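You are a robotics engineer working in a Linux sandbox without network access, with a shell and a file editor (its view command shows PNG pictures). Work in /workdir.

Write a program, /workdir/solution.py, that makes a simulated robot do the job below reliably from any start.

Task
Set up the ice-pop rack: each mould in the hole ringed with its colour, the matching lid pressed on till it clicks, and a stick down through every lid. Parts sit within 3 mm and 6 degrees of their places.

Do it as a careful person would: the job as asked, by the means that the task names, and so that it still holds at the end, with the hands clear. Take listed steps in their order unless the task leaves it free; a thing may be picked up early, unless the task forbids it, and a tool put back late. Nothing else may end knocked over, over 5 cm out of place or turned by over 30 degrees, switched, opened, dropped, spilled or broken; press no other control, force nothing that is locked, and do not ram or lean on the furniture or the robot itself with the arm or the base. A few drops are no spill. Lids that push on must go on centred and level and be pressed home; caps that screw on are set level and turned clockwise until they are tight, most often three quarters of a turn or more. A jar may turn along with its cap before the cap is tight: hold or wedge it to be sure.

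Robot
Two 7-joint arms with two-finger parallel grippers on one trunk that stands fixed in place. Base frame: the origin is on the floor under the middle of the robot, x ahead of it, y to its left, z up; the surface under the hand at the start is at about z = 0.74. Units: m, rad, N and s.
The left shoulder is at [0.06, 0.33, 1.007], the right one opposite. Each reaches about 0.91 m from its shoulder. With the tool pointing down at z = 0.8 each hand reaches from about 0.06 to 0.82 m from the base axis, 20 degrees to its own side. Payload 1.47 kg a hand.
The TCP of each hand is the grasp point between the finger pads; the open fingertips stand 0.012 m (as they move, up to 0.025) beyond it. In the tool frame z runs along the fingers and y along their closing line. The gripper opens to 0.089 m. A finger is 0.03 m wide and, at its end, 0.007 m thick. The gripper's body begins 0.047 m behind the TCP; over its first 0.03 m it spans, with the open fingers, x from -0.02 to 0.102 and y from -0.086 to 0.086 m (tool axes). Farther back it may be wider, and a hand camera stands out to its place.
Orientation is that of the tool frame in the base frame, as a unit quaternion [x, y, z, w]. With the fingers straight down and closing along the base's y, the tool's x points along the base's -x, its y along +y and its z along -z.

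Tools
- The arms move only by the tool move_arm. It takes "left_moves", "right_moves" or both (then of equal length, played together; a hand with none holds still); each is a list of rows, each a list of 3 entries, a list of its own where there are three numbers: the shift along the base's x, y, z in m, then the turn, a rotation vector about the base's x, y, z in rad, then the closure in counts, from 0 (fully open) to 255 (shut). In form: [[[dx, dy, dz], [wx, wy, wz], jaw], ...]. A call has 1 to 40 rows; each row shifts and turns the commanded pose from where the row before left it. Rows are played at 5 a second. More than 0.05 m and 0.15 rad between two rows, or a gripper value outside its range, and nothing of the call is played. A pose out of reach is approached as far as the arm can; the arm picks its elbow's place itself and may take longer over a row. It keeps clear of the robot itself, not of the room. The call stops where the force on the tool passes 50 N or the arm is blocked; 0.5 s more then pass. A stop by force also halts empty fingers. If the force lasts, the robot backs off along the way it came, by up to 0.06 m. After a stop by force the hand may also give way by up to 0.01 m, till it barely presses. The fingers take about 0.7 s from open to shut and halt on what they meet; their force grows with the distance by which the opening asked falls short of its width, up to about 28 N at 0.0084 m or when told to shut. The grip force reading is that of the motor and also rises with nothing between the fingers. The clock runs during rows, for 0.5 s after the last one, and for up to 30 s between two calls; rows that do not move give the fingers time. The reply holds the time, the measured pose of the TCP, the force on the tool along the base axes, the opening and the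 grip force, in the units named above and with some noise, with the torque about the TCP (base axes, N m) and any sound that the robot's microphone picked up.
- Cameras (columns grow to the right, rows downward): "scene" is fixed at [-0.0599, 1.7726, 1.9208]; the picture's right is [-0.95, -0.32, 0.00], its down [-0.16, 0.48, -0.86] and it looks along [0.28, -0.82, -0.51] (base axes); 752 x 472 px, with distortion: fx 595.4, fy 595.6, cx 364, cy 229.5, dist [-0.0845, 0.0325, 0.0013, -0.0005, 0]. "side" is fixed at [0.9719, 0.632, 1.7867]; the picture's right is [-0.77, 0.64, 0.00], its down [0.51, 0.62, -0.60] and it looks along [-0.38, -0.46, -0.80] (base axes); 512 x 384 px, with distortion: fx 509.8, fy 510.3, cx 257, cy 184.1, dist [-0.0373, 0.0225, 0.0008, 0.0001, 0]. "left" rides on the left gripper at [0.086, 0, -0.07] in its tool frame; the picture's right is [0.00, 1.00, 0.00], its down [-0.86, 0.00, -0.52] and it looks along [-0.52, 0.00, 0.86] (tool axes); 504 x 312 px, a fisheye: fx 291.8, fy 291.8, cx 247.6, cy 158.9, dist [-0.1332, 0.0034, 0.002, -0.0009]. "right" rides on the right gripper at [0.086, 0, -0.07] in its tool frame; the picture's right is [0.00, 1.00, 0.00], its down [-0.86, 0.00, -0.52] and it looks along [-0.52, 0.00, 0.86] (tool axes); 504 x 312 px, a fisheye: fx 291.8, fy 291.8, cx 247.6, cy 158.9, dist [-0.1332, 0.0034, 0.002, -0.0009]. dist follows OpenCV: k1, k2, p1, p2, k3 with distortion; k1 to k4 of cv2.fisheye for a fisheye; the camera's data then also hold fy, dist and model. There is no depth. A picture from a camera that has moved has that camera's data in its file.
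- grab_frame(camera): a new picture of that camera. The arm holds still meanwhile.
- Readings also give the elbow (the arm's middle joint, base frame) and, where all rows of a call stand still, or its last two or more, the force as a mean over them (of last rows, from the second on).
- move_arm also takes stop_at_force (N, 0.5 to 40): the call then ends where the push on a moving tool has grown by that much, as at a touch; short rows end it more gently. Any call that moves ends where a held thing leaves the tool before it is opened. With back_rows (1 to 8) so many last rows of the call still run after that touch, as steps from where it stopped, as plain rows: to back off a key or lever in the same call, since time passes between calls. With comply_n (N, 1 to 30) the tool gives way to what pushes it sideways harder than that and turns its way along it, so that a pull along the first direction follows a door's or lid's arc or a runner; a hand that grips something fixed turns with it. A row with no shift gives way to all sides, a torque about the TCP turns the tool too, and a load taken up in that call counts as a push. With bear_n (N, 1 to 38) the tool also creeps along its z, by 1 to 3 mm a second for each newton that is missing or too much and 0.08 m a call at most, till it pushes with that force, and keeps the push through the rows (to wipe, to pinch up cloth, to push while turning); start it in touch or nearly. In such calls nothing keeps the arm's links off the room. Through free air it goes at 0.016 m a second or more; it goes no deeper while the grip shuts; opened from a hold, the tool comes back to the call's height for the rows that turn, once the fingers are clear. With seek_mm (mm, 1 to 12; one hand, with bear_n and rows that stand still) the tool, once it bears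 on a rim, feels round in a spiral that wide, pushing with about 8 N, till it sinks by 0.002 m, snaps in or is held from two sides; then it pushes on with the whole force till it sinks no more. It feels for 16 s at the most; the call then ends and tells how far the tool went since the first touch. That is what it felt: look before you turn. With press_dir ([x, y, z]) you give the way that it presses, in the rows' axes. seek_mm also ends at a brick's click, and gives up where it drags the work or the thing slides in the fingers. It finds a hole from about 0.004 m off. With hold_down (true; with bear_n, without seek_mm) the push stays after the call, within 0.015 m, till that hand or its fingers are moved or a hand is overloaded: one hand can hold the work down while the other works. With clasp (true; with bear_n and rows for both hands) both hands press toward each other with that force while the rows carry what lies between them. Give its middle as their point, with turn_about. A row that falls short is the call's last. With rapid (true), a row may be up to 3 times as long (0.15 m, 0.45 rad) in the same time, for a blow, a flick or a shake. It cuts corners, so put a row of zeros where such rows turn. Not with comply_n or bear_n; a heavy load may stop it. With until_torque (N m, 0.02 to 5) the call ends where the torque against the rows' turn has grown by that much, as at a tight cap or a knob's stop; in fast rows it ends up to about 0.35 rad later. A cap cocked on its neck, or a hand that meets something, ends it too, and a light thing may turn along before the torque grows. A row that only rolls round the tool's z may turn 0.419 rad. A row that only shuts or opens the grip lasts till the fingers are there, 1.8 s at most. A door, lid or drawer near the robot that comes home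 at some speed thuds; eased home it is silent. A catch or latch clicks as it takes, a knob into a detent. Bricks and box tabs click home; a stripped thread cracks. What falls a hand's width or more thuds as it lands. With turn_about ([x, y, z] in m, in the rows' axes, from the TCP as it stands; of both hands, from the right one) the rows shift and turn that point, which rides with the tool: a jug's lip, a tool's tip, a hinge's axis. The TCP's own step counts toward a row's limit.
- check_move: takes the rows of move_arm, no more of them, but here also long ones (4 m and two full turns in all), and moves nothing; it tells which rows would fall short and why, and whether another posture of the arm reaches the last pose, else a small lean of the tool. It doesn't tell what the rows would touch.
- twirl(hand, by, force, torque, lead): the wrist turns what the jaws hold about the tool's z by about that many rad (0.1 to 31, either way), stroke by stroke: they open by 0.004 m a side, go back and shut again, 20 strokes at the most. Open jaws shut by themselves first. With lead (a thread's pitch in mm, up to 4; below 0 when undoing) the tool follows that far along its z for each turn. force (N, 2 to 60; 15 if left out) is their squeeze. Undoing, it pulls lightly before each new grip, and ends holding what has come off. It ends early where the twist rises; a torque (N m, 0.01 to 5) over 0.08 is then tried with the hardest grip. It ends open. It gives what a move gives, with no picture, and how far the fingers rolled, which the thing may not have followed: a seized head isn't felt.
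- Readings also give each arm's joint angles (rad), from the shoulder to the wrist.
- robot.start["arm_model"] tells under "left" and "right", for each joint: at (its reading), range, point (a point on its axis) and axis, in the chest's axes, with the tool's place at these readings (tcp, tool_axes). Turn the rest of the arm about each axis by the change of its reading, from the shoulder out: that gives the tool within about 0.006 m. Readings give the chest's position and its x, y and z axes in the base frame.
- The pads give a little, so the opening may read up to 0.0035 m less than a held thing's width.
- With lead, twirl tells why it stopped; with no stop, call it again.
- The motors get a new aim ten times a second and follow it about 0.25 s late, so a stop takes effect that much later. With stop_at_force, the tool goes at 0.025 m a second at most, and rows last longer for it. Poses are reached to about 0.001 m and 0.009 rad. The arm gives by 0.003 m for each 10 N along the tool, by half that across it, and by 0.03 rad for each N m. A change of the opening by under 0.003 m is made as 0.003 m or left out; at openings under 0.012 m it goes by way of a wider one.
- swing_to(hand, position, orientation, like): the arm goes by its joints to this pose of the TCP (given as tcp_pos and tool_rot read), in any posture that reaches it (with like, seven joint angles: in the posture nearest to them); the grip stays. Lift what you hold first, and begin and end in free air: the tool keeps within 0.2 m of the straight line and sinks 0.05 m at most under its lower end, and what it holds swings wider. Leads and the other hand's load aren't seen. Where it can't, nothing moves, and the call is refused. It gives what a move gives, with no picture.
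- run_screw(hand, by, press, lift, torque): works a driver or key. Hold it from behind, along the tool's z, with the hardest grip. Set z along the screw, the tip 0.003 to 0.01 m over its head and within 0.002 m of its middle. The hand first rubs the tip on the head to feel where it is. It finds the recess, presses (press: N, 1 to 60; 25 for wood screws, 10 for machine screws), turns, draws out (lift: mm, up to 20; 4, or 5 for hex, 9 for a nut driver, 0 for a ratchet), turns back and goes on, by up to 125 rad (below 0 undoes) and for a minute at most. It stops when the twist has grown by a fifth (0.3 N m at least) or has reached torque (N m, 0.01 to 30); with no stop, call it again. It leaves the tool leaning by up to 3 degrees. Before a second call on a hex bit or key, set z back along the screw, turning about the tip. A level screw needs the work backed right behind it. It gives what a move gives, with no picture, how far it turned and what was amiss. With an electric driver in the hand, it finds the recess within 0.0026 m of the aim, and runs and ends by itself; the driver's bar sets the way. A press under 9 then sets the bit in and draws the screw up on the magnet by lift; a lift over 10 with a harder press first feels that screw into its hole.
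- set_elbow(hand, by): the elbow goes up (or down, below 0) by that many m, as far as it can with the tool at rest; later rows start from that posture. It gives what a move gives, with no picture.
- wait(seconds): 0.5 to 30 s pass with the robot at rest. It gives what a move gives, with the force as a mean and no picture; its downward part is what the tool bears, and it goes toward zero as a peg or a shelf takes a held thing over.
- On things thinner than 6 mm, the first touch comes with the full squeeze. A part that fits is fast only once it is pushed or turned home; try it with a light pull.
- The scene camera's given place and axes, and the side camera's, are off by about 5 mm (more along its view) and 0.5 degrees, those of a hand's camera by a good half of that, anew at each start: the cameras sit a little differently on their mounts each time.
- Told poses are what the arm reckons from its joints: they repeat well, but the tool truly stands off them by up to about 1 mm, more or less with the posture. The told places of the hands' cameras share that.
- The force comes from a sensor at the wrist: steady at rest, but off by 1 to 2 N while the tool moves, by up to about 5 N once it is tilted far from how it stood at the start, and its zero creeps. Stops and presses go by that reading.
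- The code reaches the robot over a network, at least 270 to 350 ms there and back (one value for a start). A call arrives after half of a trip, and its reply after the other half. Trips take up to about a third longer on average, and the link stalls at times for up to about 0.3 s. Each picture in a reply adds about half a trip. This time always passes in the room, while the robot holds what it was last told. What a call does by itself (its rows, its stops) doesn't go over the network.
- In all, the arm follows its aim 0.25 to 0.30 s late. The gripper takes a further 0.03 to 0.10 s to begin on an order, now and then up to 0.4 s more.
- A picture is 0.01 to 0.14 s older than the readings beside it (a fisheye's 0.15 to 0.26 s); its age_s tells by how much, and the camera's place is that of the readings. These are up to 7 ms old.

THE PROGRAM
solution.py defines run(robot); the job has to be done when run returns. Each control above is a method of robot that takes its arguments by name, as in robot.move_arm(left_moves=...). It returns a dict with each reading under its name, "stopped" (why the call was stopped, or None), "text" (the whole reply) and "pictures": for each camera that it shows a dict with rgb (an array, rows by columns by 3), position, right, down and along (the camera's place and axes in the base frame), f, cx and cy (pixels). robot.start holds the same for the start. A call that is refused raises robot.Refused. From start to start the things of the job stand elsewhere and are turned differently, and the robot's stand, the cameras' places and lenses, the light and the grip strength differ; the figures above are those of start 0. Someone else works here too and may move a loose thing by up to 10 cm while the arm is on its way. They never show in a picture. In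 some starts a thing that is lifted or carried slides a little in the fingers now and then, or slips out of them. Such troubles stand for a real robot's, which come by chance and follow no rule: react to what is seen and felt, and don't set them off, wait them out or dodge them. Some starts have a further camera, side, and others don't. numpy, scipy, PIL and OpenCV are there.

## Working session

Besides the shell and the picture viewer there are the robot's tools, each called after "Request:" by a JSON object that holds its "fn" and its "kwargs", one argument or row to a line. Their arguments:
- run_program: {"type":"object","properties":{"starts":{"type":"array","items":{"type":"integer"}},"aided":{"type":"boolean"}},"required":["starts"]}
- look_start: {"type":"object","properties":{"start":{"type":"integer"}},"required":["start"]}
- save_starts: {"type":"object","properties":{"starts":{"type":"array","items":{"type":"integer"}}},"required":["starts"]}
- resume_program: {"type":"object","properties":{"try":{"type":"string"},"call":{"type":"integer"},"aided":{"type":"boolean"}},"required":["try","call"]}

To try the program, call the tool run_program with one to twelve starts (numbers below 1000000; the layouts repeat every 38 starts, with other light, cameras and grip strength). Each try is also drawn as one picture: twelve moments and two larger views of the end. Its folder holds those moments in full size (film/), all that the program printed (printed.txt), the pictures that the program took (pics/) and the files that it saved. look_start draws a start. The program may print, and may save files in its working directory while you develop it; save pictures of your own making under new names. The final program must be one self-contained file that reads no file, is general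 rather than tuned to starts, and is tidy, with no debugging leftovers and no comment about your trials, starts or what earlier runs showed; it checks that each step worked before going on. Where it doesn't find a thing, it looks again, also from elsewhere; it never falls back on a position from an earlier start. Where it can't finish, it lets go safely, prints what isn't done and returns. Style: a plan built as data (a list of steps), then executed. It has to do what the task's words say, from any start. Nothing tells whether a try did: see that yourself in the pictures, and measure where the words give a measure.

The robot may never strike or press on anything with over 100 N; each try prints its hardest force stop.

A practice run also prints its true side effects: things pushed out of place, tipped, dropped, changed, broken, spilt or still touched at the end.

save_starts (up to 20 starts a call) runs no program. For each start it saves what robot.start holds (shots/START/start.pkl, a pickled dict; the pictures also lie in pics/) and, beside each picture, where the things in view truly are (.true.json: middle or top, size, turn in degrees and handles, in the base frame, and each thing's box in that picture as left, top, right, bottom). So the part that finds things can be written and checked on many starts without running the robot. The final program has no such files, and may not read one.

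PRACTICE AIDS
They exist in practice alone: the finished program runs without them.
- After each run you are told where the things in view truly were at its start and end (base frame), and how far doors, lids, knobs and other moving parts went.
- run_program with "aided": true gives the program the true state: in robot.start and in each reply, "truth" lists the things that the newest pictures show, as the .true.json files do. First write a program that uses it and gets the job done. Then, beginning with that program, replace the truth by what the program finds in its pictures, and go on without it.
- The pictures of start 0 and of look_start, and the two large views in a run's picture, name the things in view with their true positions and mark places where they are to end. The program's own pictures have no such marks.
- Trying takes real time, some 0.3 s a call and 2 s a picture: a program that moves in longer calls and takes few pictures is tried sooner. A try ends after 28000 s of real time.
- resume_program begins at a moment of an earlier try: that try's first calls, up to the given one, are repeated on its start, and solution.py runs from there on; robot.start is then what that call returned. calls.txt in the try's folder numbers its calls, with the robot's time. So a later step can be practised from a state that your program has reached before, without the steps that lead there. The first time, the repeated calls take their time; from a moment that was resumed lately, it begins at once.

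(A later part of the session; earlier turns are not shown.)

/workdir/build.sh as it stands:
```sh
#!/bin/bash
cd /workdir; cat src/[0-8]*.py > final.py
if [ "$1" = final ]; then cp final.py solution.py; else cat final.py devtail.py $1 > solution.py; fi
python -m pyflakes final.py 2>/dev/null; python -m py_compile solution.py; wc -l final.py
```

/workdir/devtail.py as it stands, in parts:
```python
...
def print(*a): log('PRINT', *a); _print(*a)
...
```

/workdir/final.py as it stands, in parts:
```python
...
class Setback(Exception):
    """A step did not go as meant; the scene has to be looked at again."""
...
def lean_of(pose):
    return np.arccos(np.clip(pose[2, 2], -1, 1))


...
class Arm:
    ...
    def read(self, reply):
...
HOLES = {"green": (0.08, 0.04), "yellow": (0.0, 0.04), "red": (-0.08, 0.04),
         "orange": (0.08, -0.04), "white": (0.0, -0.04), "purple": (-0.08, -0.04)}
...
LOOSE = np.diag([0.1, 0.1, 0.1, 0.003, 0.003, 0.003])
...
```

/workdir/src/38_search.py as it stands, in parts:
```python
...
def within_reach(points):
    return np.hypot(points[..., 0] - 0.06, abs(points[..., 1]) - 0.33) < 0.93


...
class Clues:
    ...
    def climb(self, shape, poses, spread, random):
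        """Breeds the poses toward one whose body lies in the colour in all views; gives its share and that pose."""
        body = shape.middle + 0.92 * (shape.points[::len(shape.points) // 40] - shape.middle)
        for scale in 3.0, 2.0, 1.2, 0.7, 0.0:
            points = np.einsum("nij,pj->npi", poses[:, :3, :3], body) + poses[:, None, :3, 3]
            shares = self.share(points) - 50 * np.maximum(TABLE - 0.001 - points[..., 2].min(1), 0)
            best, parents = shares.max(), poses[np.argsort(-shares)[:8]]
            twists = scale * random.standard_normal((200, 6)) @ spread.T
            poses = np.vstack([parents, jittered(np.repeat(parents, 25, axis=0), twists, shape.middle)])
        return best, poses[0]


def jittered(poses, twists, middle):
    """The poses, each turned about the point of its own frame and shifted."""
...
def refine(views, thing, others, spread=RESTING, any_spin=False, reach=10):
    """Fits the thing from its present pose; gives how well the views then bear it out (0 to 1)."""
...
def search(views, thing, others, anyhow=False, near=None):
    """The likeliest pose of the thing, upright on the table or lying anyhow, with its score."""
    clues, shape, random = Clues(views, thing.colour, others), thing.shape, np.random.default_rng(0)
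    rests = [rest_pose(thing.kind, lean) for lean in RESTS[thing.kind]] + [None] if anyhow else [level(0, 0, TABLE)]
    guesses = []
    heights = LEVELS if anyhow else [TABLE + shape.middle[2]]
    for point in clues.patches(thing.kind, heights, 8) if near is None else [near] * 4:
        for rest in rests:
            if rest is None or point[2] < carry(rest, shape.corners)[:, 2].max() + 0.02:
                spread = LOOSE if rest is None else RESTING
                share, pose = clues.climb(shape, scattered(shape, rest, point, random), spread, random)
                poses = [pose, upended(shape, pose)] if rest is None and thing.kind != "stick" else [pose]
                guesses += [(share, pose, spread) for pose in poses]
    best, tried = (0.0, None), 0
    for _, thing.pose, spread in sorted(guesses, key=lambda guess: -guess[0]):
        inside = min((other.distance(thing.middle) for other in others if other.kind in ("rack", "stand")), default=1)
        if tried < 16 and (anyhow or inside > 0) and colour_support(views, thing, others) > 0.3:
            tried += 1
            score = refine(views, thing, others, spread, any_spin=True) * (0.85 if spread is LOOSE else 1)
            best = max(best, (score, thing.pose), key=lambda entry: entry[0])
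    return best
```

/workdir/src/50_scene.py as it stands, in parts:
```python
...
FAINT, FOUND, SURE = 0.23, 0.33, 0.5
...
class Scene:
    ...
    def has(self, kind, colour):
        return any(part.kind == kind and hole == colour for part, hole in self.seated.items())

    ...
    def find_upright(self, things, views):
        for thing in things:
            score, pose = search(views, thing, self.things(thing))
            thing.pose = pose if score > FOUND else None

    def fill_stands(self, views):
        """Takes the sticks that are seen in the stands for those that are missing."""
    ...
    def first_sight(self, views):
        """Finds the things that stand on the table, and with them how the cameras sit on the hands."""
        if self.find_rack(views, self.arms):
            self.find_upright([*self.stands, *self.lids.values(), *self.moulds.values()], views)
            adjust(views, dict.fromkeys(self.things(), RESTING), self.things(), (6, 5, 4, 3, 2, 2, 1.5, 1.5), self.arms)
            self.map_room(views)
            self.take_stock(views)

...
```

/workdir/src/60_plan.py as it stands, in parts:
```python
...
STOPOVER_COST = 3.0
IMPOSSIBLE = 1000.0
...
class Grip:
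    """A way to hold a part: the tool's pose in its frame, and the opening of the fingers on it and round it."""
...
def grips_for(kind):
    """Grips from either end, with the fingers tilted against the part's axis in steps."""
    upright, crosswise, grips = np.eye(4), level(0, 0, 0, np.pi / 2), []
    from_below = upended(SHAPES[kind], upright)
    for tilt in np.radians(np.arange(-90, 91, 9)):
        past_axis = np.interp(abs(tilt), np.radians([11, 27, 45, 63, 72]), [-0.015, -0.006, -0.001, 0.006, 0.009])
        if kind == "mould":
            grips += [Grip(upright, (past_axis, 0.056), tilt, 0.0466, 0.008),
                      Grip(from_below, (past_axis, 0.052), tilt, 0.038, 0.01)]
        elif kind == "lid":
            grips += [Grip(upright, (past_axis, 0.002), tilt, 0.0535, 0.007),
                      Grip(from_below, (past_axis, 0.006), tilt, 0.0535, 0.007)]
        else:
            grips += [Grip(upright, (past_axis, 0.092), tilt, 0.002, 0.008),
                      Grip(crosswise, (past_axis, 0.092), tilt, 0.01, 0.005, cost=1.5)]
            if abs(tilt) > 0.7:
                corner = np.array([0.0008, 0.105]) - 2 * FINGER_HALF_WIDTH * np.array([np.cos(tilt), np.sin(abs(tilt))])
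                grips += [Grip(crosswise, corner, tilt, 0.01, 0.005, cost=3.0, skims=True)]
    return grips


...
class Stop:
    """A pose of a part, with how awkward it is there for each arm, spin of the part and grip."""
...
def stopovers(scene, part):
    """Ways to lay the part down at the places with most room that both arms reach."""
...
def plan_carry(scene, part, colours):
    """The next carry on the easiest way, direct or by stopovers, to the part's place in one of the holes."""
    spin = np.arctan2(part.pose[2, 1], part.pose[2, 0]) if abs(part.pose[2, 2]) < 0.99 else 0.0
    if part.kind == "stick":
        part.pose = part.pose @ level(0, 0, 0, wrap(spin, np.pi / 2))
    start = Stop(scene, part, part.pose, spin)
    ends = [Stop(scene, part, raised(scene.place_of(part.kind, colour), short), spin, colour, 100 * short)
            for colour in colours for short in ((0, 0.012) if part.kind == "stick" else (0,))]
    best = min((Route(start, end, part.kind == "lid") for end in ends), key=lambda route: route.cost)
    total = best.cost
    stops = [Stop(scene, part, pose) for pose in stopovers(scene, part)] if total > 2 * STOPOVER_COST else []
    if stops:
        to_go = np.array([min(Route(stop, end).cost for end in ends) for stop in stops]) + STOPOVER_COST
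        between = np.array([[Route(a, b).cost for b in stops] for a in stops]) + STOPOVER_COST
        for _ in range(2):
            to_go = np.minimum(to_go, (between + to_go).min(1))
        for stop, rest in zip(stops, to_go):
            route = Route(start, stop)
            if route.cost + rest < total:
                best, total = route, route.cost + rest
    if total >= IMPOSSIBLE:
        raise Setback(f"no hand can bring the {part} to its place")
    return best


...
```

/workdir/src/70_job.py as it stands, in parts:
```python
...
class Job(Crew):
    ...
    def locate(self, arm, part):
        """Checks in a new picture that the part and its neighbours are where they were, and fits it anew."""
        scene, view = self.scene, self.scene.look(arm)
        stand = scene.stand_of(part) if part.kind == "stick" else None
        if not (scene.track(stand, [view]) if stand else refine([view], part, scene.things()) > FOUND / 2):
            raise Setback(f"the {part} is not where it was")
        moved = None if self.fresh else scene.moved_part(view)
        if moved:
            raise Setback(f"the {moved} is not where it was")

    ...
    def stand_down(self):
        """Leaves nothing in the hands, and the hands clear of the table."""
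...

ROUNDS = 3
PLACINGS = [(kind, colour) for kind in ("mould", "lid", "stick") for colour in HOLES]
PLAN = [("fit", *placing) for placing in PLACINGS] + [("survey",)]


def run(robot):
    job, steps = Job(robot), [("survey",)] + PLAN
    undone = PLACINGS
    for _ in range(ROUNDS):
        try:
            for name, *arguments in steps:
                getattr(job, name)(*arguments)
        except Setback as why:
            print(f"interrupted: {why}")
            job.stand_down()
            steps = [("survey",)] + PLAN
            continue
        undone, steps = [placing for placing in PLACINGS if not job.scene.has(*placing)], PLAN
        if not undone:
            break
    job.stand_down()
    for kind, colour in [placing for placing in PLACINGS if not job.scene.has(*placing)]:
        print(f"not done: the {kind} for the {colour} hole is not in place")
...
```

View /workdir/v/a.png

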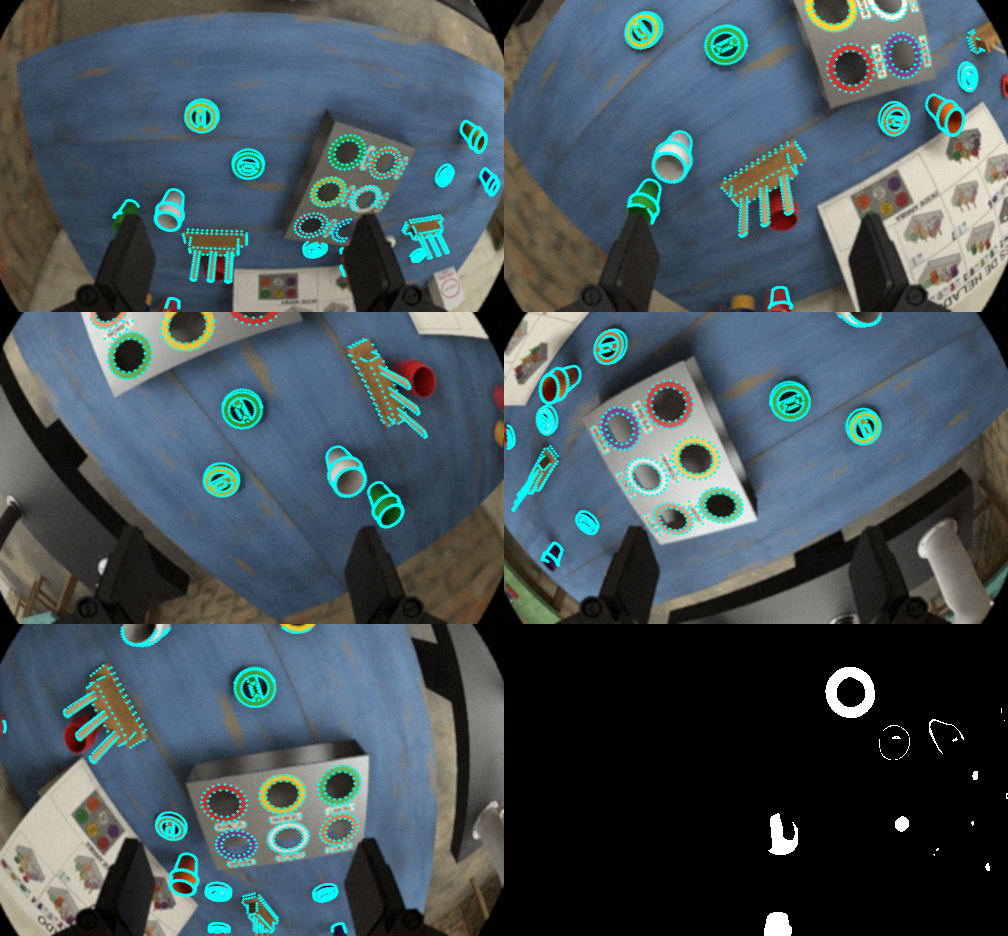

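```bash
cd /workdir && python - <<'EOF'
def sub(f,a,b,n=1):
    s=open(f).read(); assert s.count(a)>=1,(f,a); open(f,'w').write(s.replace(a,b))
sub('src/38_search.py',"""            score = refine(views, thing, others, spread, any_spin=True) * (0.85 if spread is LOOSE else 1)
            best = max(best, (score, thing.pose), key=lambda entry: entry[0])
""","""            score = refine(views, thing, others, spread, any_spin=True) * (0.85 if spread is LOOSE else 1)
            if score > best[0] and within_reach(thing.middle):
                best = score, thing.pose
""")
sub('src/38_search.py',"    return best\n# ---","    return best\n\n\n# ---") if "    return best\n# ---" in open('src/38_search.py').read() else None
s=open('src/38_search.py').read().rstrip('\n')+'\n\n\n'; open('src/38_search.py','w').write(s)
sub('src/50_scene.py',"""            self.find_upright([*self.stands, *self.lids.values(), *self.moulds.values()], views)
""","""            self.find_upright(self.stands, views)
            self.fill_stands(views)
            self.find_upright([*self.lids.values(), *self.moulds.values()], views)
            for stick in self.sticks:
                stick.pose = None
""")
sub('src/60_plan.py',"Grip(from_below, (past_axis, 0.052), tilt, 0.038, 0.01)","Grip(from_below, (past_axis - 0.004 * np.sin(abs(tilt)), 0.052), tilt, 0.038, 0.01)")
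sub('src/60_plan.py',"""    stops = [Stop(scene, part, pose) for pose in stopovers(scene, part)] if total > 2 * STOPOVER_COST else []
""","""    poses = stopovers(scene, part) if total > 2 * STOPOVER_COST else []
    stops = [Stop(scene, part, pose, cost=lean_of(pose)) for pose in poses]
""")
sub('src/60_plan.py',"""    if total >= IMPOSSIBLE:
        raise""","""    if total >= IMPOSSIBLE:
        part.pose = None
        raise""")
sub('src/70_job.py',"""> FOUND / 2):
            raise Setback(f"the {part} is not where it was")
""","""> FOUND / 2):
            part.pose = None
            raise Setback(f"the {part} is not where it was")
""")
s=open('src/70_job.py').read()
a=s.index("ROUNDS = 3")
s=s[:a]+'''ROUNDS = 3
PLACINGS = [(kind, colour) for kind in ("mould", "lid", "stick") for colour in HOLES]
PLAN = [("survey",), *(("fit", kind, colour) for kind, colour in PLACINGS), ("survey",)]


def run(robot):
    job = Job(robot)
    for _ in range(ROUNDS):
        try:
            for name, *arguments in PLAN:
                getattr(job, name)(*arguments)
        except Setback as why:
            print(f"interrupted: {why}")
        job.stand_down()
        undone = [placing for placing in PLACINGS if not job.scene.has(*placing)]
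        if not undone:
            break
    for kind, colour in undone:
        print(f"not done: the {kind} for the {colour} hole is not in place")
    for lid in set(job.silent_lids):
        print(f"not sure: no click was heard from the {lid}")
'''
open('src/70_job.py','w').write(s)
EOF
./build.sh; (python t9.py drop 5 7 9 12 15 > o1.txt &  python t9.py drop 25 28 30 33 36 > o2.txt; wait); cat o1.txt o2.txt
```

```text
1603 final.py
5 20 M l+35>-45:4 | M r+35>-45:4 | M r+45>-55@80:8,l+35>-45:4 | L l-54>+36@90:6,l+36>-54:6 | L l-54>+36@90:6,l+36>-54@0:5,r+0>-0:1 | L r+36>-54@90:7,l+36>-54@0:5,l-0>-0:1 | S l-45>+45s:9 | S r+0>+0s@90:5,l-45>+45s:9 | S r-45>+45s:9
7 17 M r+35>-45:5 | M r-44>+36:5 | M r+45>-55@80:8,l+35>-45:5 | L r-54>+36@90:6,l+36>-54@0:4,r+0>+0:1 | L r+36>-54@90:6,l+27>-63:5 | L l-54>+36@90:6,r-54>+36:5 | S l+0>+0s@90:5,r-45>+45s:9 | S r+27>-63s:10 | S l-45>+45s:10
9 23 M r+10>+10@80:107,l-44>+36:4 | M r-53>+27:4 | M l+45>-55@80:7,r+35>-45:5 | L r+27>-63@90:11,l+36>-54@0:4,r-0>+0:1 | L l+36>-54@90:6,r+36>-54@0:4,l+0>-0:1 | L l+36>-54@90:6,r+36>-54@0:4,l-0>-0:1 | S l+27>-63s:10 | S l+0>+0s@90:5,r-45>+45s:9 | S l-45>+45s:9
12 24 M l-10>-10@80:4,l+35>-45:4 | M r+35>-45:8 | M r+45>-55@80:7,l+35>-45:5 | L l+36>-54@90:6,r+36>-54:6 | L l+36>-54@90:6,r+36>-54:7 | L r+0>+0@180:3,l-54>+36@90:6,r-45>+45:6 | S r-45>+45s:9 | S l+27>-63s:10 | S r-45>+45s:9
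15 17 M l+35>-45:4 | M l+35>-45:4 | M r+45>-55@80:8,r+35>-45:4 | L r-54>+36@90:6,l+27>-63:6 | L l+36>-54@90:9,l+36>-54@0:5,r-0>+0:1 | L r+36>-54@90:6,r-54>+36:6 | S l+27>-63s:9 | S l+27>-63s:9 | S l-0>+0s@90:5,l-45>+45s:9
25 21 M l+35>-45:5 | M l-53>+27:4 | M r+45>-55@80:8,l-44>+36:4 | L l-54>+36@90:6,r-63>+27:7 | L l+27>-63@90:15,r+36>-54@0:5,l+0>-0:1 | L l-54>+36@90:6,l+36>-54:7 | S r-45>+45s:10 | S r-45>+45s:9 | S r+0>+0s@90:5,l-45>+45s:9
28 23 M l+35>-45:4 | M r-28>-28@80:7,l+35>-45:4 | M r+45>-55@80:7,l+35>-45:4 | L l-54>+36@90:6,r+36>-54@0:5,r-9>-9:1 | L l+36>-54@90:6,r+36>-54@0:5,l+0>+0:1 | L r+36>-54@90:7,l+36>-54@0:5,l-0>-0:1 | S r+0>+0s@90:5,r+27>-63s:9 | S r-45>+45s:9 | S r+27>-63s:9
30 16 M l+35>-45:4 | M r+35>-45:4 | M l+45>-55@80:8,r+35>-45:4 | L l+36>-54@90:7,r+36>-54:5 | L r-63>+27@90:6,l+36>-54@0:5,r+9>+9:1 | L l+36>-54@90:6,r+36>-54:5 | S l+0>+0s@90:5,l+27>-63s:9 | S l+27>-63s:9 | S l-0>+0s@90:5,l+27>-63s:9
33 20 M l+35>-45:4 | M l-26>+54:7 | M r+45>-55@80:7,l+35>-45:4 | L r+36>-54@90:6,l+36>-54:6 | L r-54>+36@90:6,r-54>+36:6 | L r-63>+27@90:6,l+36>-54:6 | S r-45>+45s:10 | S r+27>-63s:37 | S l+27>-63s:9
36 22 M l+10>+10@80:2,r+35>-45:4 | M l-10>-10@80:2,r+35>-45:4 | M l+45>-55@80:8,r+35>-45:4 | L l-54>+36@90:6,l+36>-54:5 | L r-54>+36@90:6,r+36>-54:6 | L r-54>+36@90:6,r+36>-54@0:5,r-9>-9:1 | S r-45>+45s:9 | S l-45>+45s:9 | S r+27>-63s:9
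```

Request:
{"fn": "run_program", "kwargs": {
  "starts": [1],
  "aided": true
}}

```text
start 1: the program ran to its end; ended at 6452 s after 2368 calls; force stops 1, the hardest at 56 N; side effects: none; picture: runs/011_start1/film.png
truly, at the start (base frame, m): ice-pop rack middle [0.477, -0.033, 0.77], turned 88.0 degrees; red ice-pop mould middle [0.786, -0.406, 0.777], turned 149.0 degrees; lolly stick middle [0.672, 0.273, 0.807], turned -90.0 degrees; yellow ice-pop mould middle [0.463, 0.164, 0.777], turned -28.0 degrees; lolly stick middle [0.672, 0.239, 0.807], turned -90.0 degrees; green ice-pop mould middle [0.391, -0.426, 0.777], turned -10.0 degrees; lolly stick middle [0.672, 0.205, 0.807], turned -90.0 degrees; purple ice-pop mould middle [0.709, 0.087, 0.777], turned 73.0 degrees; lolly stick middle [0.672, -0.263, 0.807], turned -90.0 degrees; white ice-pop mould middle [0.58, -0.275, 0.777], turned -161.0 degrees; lolly stick middle [0.672, -0.297, 0.807], turned -90.0 degrees; orange ice-pop mould middle [0.75, 0.277, 0.777], turned -4.0 degrees; lolly stick middle [0.672, -0.331, 0.807], turned -90.0 degrees; red slotted lid middle [0.474, 0.269, 0.749], turned 138.0 degrees; yellow slotted lid middle [0.478, -0.242, 0.749], turned 162.0 degrees; green slotted lid middle [0.499, -0.38, 0.749], turned 83.0 degrees
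truly, at the end (base frame, m): ice-pop rack middle [0.477, -0.033, 0.77], turned 88.0 degrees; red ice-pop mould middle [0.428, -0.112, 0.787], turned -152.0 degrees; lolly stick middle [0.681, 0.346, 0.751], turned 90.0 degrees; yellow ice-pop mould middle [0.432, -0.031, 0.787], turned -31.0 degrees; lolly stick middle [0.428, -0.112, 0.81], turned -89.0 degrees; green ice-pop mould middle [0.435, 0.048, 0.787], turned 55.0 degrees; lolly stick middle [0.435, 0.048, 0.81], turned 90.0 degrees; purple ice-pop mould middle [0.508, -0.115, 0.787], turned 44.0 degrees; lolly stick middle [0.67, -0.291, 0.79], turned -98.0 degrees; white ice-pop mould middle [0.511, -0.035, 0.787], turned -141.0 degrees; lolly stick middle [0.432, -0.031, 0.81], turned -92.0 degrees; orange ice-pop mould middle [0.515, 0.044, 0.787], turned -36.0 degrees; lolly stick middle [0.507, -0.116, 0.81], turned 87.0 degrees; red slotted lid middle [0.428, -0.112, 0.825], turned 91.0 degrees; yellow slotted lid middle [0.432, -0.031, 0.825], turned -92.0 degrees; green slotted lid middle [0.435, 0.048, 0.825], turned 89.0 degrees
white stick: the wood stick does not go into its place; looking again
red stick: the fingers did not close on the wood stick; looking again
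red stick: the fingers did not close on the wood stick; looking again
red stick: the fingers did not close on the wood stick; looking again
red stick: the fingers did not close on the wood stick; looking again
red stick: the fingers did not close on the wood stick; looking again
orange stick: the fingers met something on their way to the wood stick; looking again
orange stick: the fingers met something on their way to the wood stick; looking again
orange stick: the fingers met something on their way to the wood stick; looking again
orange stick: the fingers met something on their way to the wood stick; looking again
orange stick: the fingers met something on their way to the wood stick; looking again
white stick: the fingers did not close on the wood stick; looking again
white stick: the fingers did not close on the wood stick; looking again
white stick: the fingers did not close on the wood stick; looking again
white stick: the fingers did not close on the wood stick; looking again
white stick: the fingers did not close on the wood stick; looking again
red stick: the fingers did not close on the wood stick; looking again
red stick: the fingers did not close on the wood stick; looking again
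red stick: the fingers did not close on the wood stick; looking again
red stick: the fingers did not close on the wood stick; looking again
orange stick: the fingers met something on their way to the wood stick; looking again
orange stick: the fingers met something on their way to the wood stick; looking again
orange stick: stopped in row 2 (left hand): the force on the tool passed its limit at 56 N (the readings are from after the stop); the commanded pose is now the measured one; looking again
orange stick: the left arm does not get there; looking again
orange stick: the wood stick is not where it was; looking again
white stick: the fingers did not close on the wood stick; looking again
white stick: the fingers did not close on the wood stick; looking again
white stick: the fingers did not close on the wood stick; looking again
white stick: the fingers did not close on the wood stick; looking again
white stick: the fingers did not close on the wood stick; looking again
not done: the stick for the red hole is not in place
not done: the stick for the orange hole is not in place
not done: the stick for the white hole is not in place
```

```bash
cd /workdir && ls runs/011_start1 && grep -n -E "^(PICK|PUT|SETDOWN|SURVEY|HUNT|!!|PRINT|cpu)" runs/011_start1/log.txt | cut -c1-190 | head -90
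```

```text
calls.txt
film
film.png
log.txt
pics
printed.txt
rec.pkl
solution.py
1:SURVEY
50:SURVEYED missing [] seated 0 cpu 50
51:PICK green mould [ 391.6 -426.4  776.4] yaw 99.3 lean 0.4 by right lean -0>-0 w 0.0466 cost 0.6 to green
63:PUT green mould
87:PICK yellow mould [462.7 164.7 776.9] yaw 17.0 lean 0.3 by right lean -0>+0 w 0.0466 cost 0.6 to yellow
99:PUT yellow mould
122:PICK red mould [ 787.7 -408.   775.5] yaw 104.3 lean 0.1 by right lean -9>-9 w 0.0466 cost 0.8 to red
134:PUT red mould
155:PICK orange mould [750.3 277.4 776.7] yaw 27.1 lean 0.2 by left lean -0>-0 w 0.0466 cost 0.8 to orange
167:PUT orange mould
188:PICK white mould [ 579.5 -275.   778. ] yaw 159.0 lean 0.0 by right lean +0>+0 w 0.0466 cost 0.9 to white
200:PUT white mould
222:PICK purple mould [709.2  86.4 776.8] yaw -107.1 lean 0.0 by left lean +0>-0 w 0.0466 cost 0.7 to purple
234:PUT purple mould
257:PICK green lid [ 499.4 -380.1  749.5] yaw -98.3 lean 0.2 by right lean -0>-0 w 0.0535 cost 0.8 to green
269:PUT green lid
301:PICK yellow lid [ 477.8 -242.3  749.3] yaw -18.2 lean 0.2 by right lean +0>+0 w 0.0535 cost 0.9 to yellow
312:PUT yellow lid
343:PICK red lid [473.6 268.7 749. ] yaw -41.7 lean 0.0 by left lean +0>+0 w 0.0535 cost 0.8 to red
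355:PUT red lid
384:PICK orange lid [ 644.9 -151.4  749.2] yaw -169.7 lean 0.2 by right lean +0>+0 w 0.0535 cost 0.9 to orange
396:PUT orange lid
422:PICK white lid [660.3 -64.2 748.9] yaw 114.6 lean 0.3 by right lean +0>-0 w 0.0535 cost 0.8 to white
433:PUT white lid
460:PICK purple lid [557.6 395.2 748.7] yaw -108.1 lean 0.1 by left lean +0>-0 w 0.0535 cost 0.9 to purple
472:PUT purple lid
500:PICK wood stick [ 671.8 -297.8  806.9] yaw 89.9 lean 0.3 by right lean +0>-0 w 0.002 cost 0.3 to green
511:PUT wood stick
552:!! SETBACK the wood stick does not go into its place
553:PRINT green stick: the wood stick does not go into its place; looking again
554:SETDOWN wood stick
568:SURVEY
595:HUNT wood stick
632:HUNT wood stick
640:SURVEYED missing [] seated 12 cpu 107
641:PICK wood stick [ 672.9 -309.3  793.8] yaw 89.2 lean 150.9 by right lean +11>-18 w 0.002 cost 2.6 to orange
651:PUT wood stick
692:!! SETBACK the wood stick does not go into its place
693:PRINT green stick: the wood stick does not go into its place; looking again
694:SETDOWN wood stick
707:SURVEY
736:HUNT wood stick
744:HUNT wood stick
788:HUNT wood stick
812:SURVEYED missing ['wood stick'] seated 12 cpu 205
813:PICK wood stick [ 624.6 -301.5  740.4] yaw -170.9 lean 89.9 by left lean -45>+45 w 0.01 skim cost 10.9 to green
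827:PUT wood stick
836:!! SETBACK the rack is not where it was
837:PRINT green stick: the rack is not where it was; looking again
838:SETDOWN wood stick
850:SURVEY
882:HUNT wood stick
889:SURVEYED missing [] seated 12 cpu 216
890:PICK wood stick [ 624.8 -300.8  741.3] yaw -170.9 lean 89.8 by left lean -45>+45 w 0.01 skim cost 10.9 to yellow
904:PUT wood stick
927:PICK wood stick [ 671.1 -291.8  789. ] yaw -98.0 lean 90.2 by right lean +27>-63 w 0.002 cost 113.0 to orange
937:!! SETBACK the fingers met something on their way to the wood stick
938:PRINT green stick: the fingers met something on their way to the wood stick; looking again
940:SURVEY
970:SURVEYED missing [] seated 13 cpu 221
971:PICK wood stick [ 670.9 -291.2  789.8] yaw -98.0 lean 90.2 by right lean -27>+63 w 0.002 cost 106.8 to red
982:!! SETBACK the fingers met something on their way to the wood stick
983:PRINT green stick: the fingers met something on their way to the wood stick; looking again
985:SURVEY
1015:SURVEYED missing [] seated 13 cpu 225
1016:PICK wood stick [ 671.1 -291.1  789.7] yaw -98.1 lean 90.0 by right lean +27>-63 w 0.002 cost 117.6 to orange
1026:!! SETBACK the fingers met something on their way to the wood stick
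1027:PRINT red stick: the fingers met something on their way to the wood stick; looking again
1029:SURVEY
1059:SURVEYED missing [] seated 13 cpu 228
1060:PICK wood stick [ 670.5 -291.3  790.1] yaw -98.1 lean 90.0 by right lean -27>+63 w 0.002 cost 117.9 to red
1070:!! SETBACK the fingers met something on their way to the wood stick
1071:PRINT red stick: the fingers met something on their way to the wood stick; looking again
1073:SURVEY
1103:SURVEYED missing [] seated 13 cpu 231
1104:PICK wood stick [671.4 204.3 806.6] yaw 90.2 lean 0.1 by left lean +0>+0 w 0.002 cost 0.2 to red
1114:PUT wood stick
1156:!! SETBACK the wood stick does not go into its place
1157:PRINT red stick: the wood stick does not go into its place; looking again
1158:SETDOWN wood stick
1173:SURVEY
1202:HUNT wood stick
1210:SURVEYED missing [] seated 13 cpu 244
1211:PICK wood stick [625.9 231.  740.7] yaw 0.7 lean 89.6 by left lean -45>+45 w 0.01 skim cost 35.5 to green
1223:PUT wood stick
1241:PICK wood stick [ 671.9 -331.7  807.4] yaw 90.3 lean 0.0 by right lean -0>+0 w 0.002 cost 0.3 to red
1252:PUT wood stick
1298:!! SETBACK the wood stick does not go into its place
1299:PRINT red stick: the wood stick does not go into its place; looking again
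1300:SETDOWN wood stick
```

View /workdir/runs/011_start1/film.png

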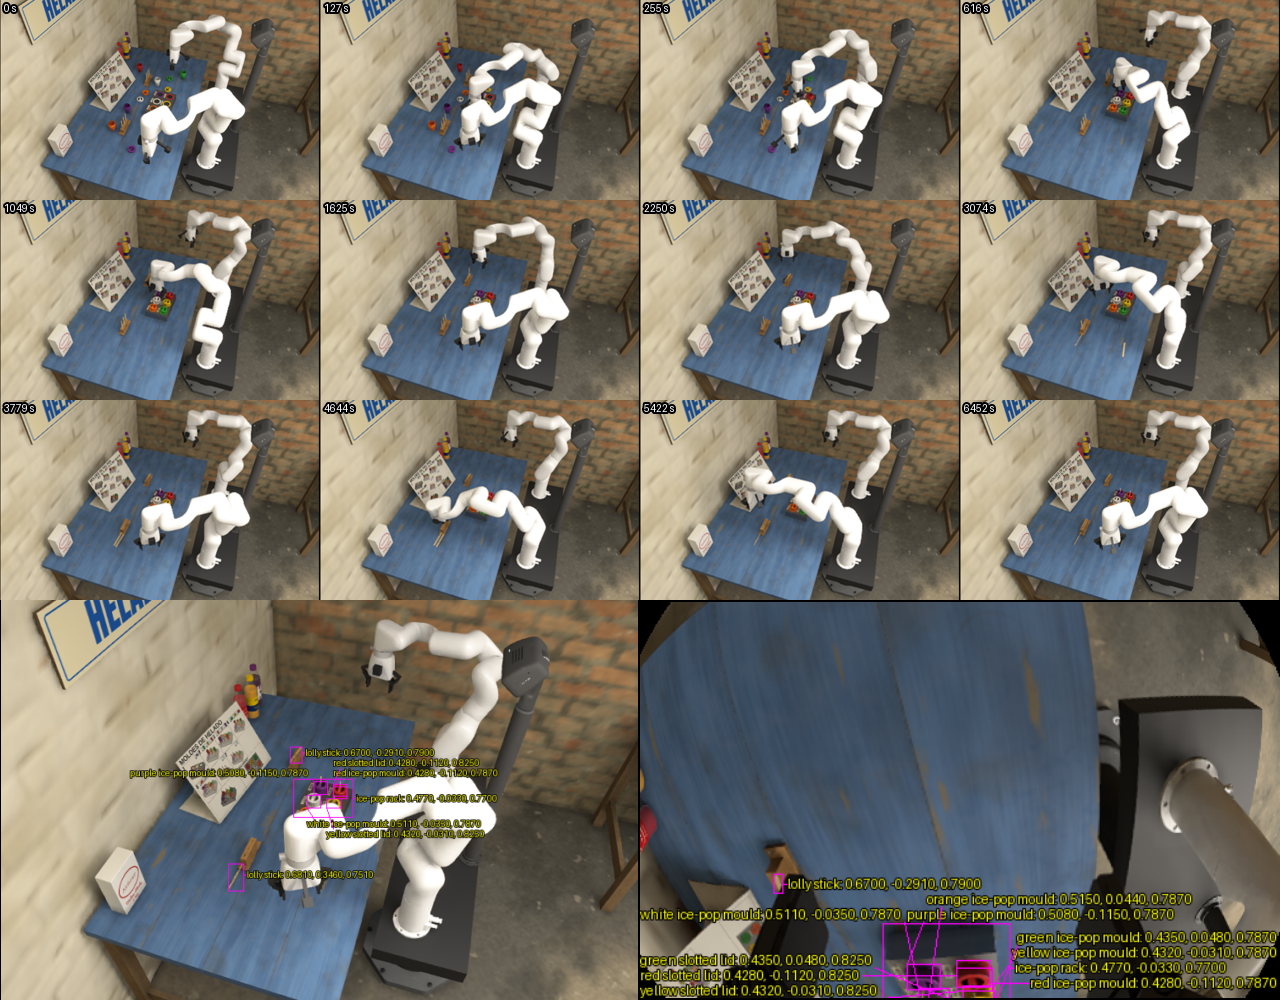

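```bash
cd /workdir && sed -n '500,567p' runs/011_start1/log.txt | cut -c1-230
```

```text
PICK wood stick [ 671.8 -297.8  806.9] yaw 89.9 lean 0.3 by right lean +0>-0 w 0.002 cost 0.3 to green
  #301 t630.5 move l n22  p[ 380.1  519.9 1051.3] F[-0.2, -0.3, 0.4] w40.3 q7 8 el1.30   
  #302 t636.0 move r n22  p[ 672.3 -297.1  942.4] F[-0.1, 0.5, 1.2] w17.9 q7 -91 el1.24   
  #303 look right pic69
    track wood stand True e 0.83 moved [0.5 0.1 0.7] 
  #304 t638.2 move r n4  p[ 672.  -297.9  897.5] F[-0.2, 0.5, 1.1] w17.9 q7 -92 el1.23   
  #305 look right pic70
    track wood stand True e 0.85 moved [-0.2 -0.5 -0.3] 
  #306 t641.1 move r n7 {'stop_at_force': 4.0} p[ 672.1 -297.9  867.7] F[0.0, 0.5, 1.1] w17.9 q7 -92 el1.22   
  #307 t642.9 move r n3  p[ 672.2 -297.9  867.9] F[-0.2, 0.7, 1.0] w2.1 q7 -92 el1.22   
  #308 t644.8 move r n5  p[ 672.  -297.9  914.3] F[-0.3, 0.4, 1.0] w2.1 q7 -92 el1.23   
PUT wood stick
  #309 t649.3 move r n18  p[ 433.1   48.3 1002. ] F[-0.1, 0.3, 0.8] w2.1 q7 -43 el1.29   
  #310 t650.8 move r n3  p[433.7  47.8 964.8] F[-0.2, 0.6, 0.8] w2.1 q7 -43 el1.28   
  #311 look right pic71
    refine wood stick 0.29 (e 0.64) [434.2  51.6 905.6] yaw 88.7 lean 8.0 moved [0.6 3.8 0.8] | err [0.2 2.6 1.6] yaw -0.3 truetilt 1
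    refine wood stick 0.37 (e 0.79) [434.1  50.7 906.1] yaw 89.1 lean 9.3 moved [-0.  -0.9  0.4] | err [0.1 1.7 2.1] yaw 0.1 truetilt 1
    load wood stick slid 12.2 [434.1  50.7 906.1] yaw 89.1 lean 9.3 | err [0.1 1.7 2.1] yaw 0.1 truetilt 1
    track grey rack True e 0.85 moved [ 1.3 -0.2  0.2] | err [ 0.6 -0.8 -0. ] yaw -0.3 truetilt 0
  #312 t653.3 move r n4  p[434.6  54.8 959.6] F[-0.2, 0.7, 1.0] w2.1 q7 -37 el1.27   
  #313 t654.8 move r n3  p[433.7  54.4 959.9] F[-0.2, 0.6, 1.1] w2.1 q7 -37 el1.27   
  #314 t656.2 move r n3  p[433.8  54.6 958.8] F[-0.1, 0.6, 1.1] w2.1 q7 -38 el1.27   
  #315 look right pic72
    refine wood stick 0.13 (e 0.63) [434.7  51.4 899.5] yaw 89.0 lean 6.9 moved [ 0.3  3.5 -0.9] | err [0.7 5.4 0.5] yaw -0.0 truetilt 11
    refine wood stick 0.10 (e 0.59) [434.8  51.8 899.5] yaw 89.0 lean 6.4 moved [0.  0.4 0. ] | err [0.8 5.8 0.5] yaw -0.0 truetilt 11
    load wood stick slid 10.4 [434.8  51.8 899.5] yaw 89.0 lean 6.4 | err [0.8 5.8 0.5] yaw -0.0 truetilt 11
    track grey rack True e 0.87 moved [-0.  -0.   0.2] | err [ 0.6 -0.8  0.2] yaw -0.3 truetilt 0
  #316 t658.5 move r n3  p[433.8  57.3 960. ] F[-0.2, 0.6, 1.1] w2.1 q7 -36 el1.25   
  #317 t660.0 move r n3  p[434.3  57.6 953.6] F[-0.3, 0.7, 1.2] w2.1 q7 -36 el1.25   
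  #318 t661.9 move r n22 {'stop_at_force': 2.5} p[434.6  57.9 940.2] F[-0.3, 0.9, 1.3] w2.1 q7 -36 el1.25 STOP stopped in row 5 (right hand): the force on the tool changed by as much as was asked; the commanded pose now lies on th
  #319 t663.4 move r n3  p[433.7  57.2 962. ] F[-0.1, 0.7, 0.9] w2.1 q7 -36 el1.25   
  #320 look right pic73
    refine wood stick 0.14 (e 0.50) [434.5  54.5 897.6] yaw 88.4 lean 3.0 moved [ 0.1  6.7 -5.8] | err [ 1.5 13.5 -5.4] yaw -0.6 truetilt 18
    refine wood stick 0.14 (e 0.59) [434.1  54.  897.2] yaw 88.5 lean 3.6 moved [-0.4 -0.6 -0.4] | err [ 1.1 13.  -5.8] yaw -0.5 truetilt 18
    load wood stick slid 11.5 [434.1  54.  897.2] yaw 88.5 lean 3.6 | err [ 1.1 13.  -5.8] yaw -0.5 truetilt 18
    track grey rack True e 0.88 moved [-0.1  0.2 -0. ] | err [ 0.5 -0.6  0.1] yaw -0.4 truetilt 0
  #321 t665.6 move r n3  p[435.1  55.2 965.8] F[0.0, 0.9, 0.8] w2.1 q7 -35 el1.25   
  #322 t667.0 move r n3  p[433.8  55.5 964.9] F[-0.4, 0.7, 1.0] w2.1 q7 -35 el1.25   
  #323 t668.5 move r n3  p[434.2  56.4 965.7] F[-0.1, 0.6, 1.0] w2.1 q7 -35 el1.25   
  #324 t670.0 move r n3  p[433.9  55.2 959.7] F[-0.2, 0.8, 1.1] w2.1 q7 -35 el1.25   
  #325 t674.1 move r n23 {'stop_at_force': 2.5} p[433.9  55.2 905.3] F[-0.3, 0.8, 1.0] w2.1 q7 -33 el1.24 STOP stopped in row 16 (right hand): the force on the tool changed by as much as was asked; the commanded pose now lies on t
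  #326 t676.0 move r n5  p[434.4  54.9 968.1] F[-0.2, 0.6, 0.9] w2.1 q7 -35 el1.25   
  #327 look right pic74
    refine wood stick 0.15 (e 0.60) [435.1  40.5 905.8] yaw 89.3 lean 5.7 moved [-0.1 -7.   2.2] | err [ 1.1 10.5 -7.2] yaw 0.3 truetilt 30
    refine wood stick 0.11 (e 0.65) [435.   36.3 907.2] yaw 90.0 lean 7.7 moved [-0.1 -4.2  1.4] | err [ 1.   6.3 -5.8] yaw 1.0 truetilt 30
    load wood stick slid 19.3 [435.   36.3 907.2] yaw 90.0 lean 7.7 | err [ 1.   6.3 -5.8] yaw 1.0 truetilt 30
    track grey rack True e 0.90 moved [ 0.4 -0.3  0.1] | err [ 0.9 -1.   0.2] yaw -0.4 truetilt 0
  #328 t678.5 move r n4  p[434.1  58.8 963.5] F[-0.3, 0.6, 1.1] w2.1 q7 -35 el1.26   
  #329 t680.0 move r n3  p[434.2  59.1 957.9] F[-0.3, 0.6, 0.9] w2.1 q7 -35 el1.26   
  #330 t681.5 move r n3  p[434.7  58.2 958. ] F[-0.4, 0.7, 1.1] w2.1 q7 -36 el1.26   
  #331 t683.9 move r n23 {'stop_at_force': 2.5} p[434.9  58.5 936.6] F[-0.3, 0.5, 1.2] w2.1 q7 -35 el1.26 STOP stopped in row 7 (right hand): the force on the tool changed by as much as was asked; the commanded pose now lies on th
  #332 t685.6 move r n4  p[434.6  57.5 965.6] F[-0.1, 0.5, 1.3] w2.1 q7 -35 el1.26   
!! SETBACK the wood stick does not go into its place
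PRINT green stick: the wood stick does not go into its place; looking again
SETDOWN wood stick
  #333 t689.7 move r n16  p[ 670.9 -287.9 1005. ] F[0.0, 0.5, 1.0] w2.1 q7 -81 el1.24   
  #334 t691.6 move r n5  p[ 671.3 -286.9  917.3] F[-0.2, 1.4, 1.4] w2.1 q7 -80 el1.23   
  #335 look right pic75
    refine wood stick 0.57 (e 0.63) [ 672.1 -306.6  856.1] yaw 90.4 lean 8.2 moved [ 0.2 -9.8  1.6] | err [ 1.1 -2.6 -3.9] yaw 1.4 truetilt 22
    refine wood stick 0.61 (e 0.67) [ 672.1 -304.2  855.2] yaw 90.2 lean 4.5 moved [ 0.   2.4 -0.8] | err [ 1.1 -0.2 -4.8] yaw 1.2 truetilt 22
    load wood stick slid 12.2 [ 672.1 -304.2  855.2] yaw 90.2 lean 4.5 | err [ 1.1 -0.2 -4.8] yaw 1.2 truetilt 22
  #336 t693.7 move r n3  p[ 671.9 -287.3  916.6] F[-0.3, 0.7, 1.3] w2.1 q7 -83 el1.23   
  #337 t695.2 move r n3  p[ 671.4 -285.9  916.8] F[0.0, 0.3, 0.9] w2.1 q7 -83 el1.23   
  #338 t697.3 move r n10 {'stop_at_force': 3.0} p[ 671.8 -285.8  898.1] F[-0.1, 0.7, 1.1] w2.1 q7 -82 el1.23 STOP stopped in row 6 (right hand): the force on the tool changed by as much as was asked; the commanded pose now lies on
  #339 t698.9 move r n17 {'stop_at_force': 2.5} p[ 671.6 -285.7  897.9] F[0.0, 0.8, 1.5] w2.1 q7 -82 el1.23 STOP stopped in row 3 (right hand): the force on the tool changed by as much as was asked; the commanded pose now lies on 
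  #340 t700.9 move r n3  p[ 671.6 -285.7  897.9] F[-0.2, 0.7, 0.9] w17.9 q7 -82 el1.23   
  #341 t702.8 move r n5  p[ 671.  -285.4  972.9] F[-0.1, 0.6, 1.1] w17.9 q7 -83 el1.24   
  #342 t704.5 move r n3  p[ 671.1 -285.5  972.7] F[-0.4, 0.6, 1.2] w28.1 q7 -83 el1.24   
```

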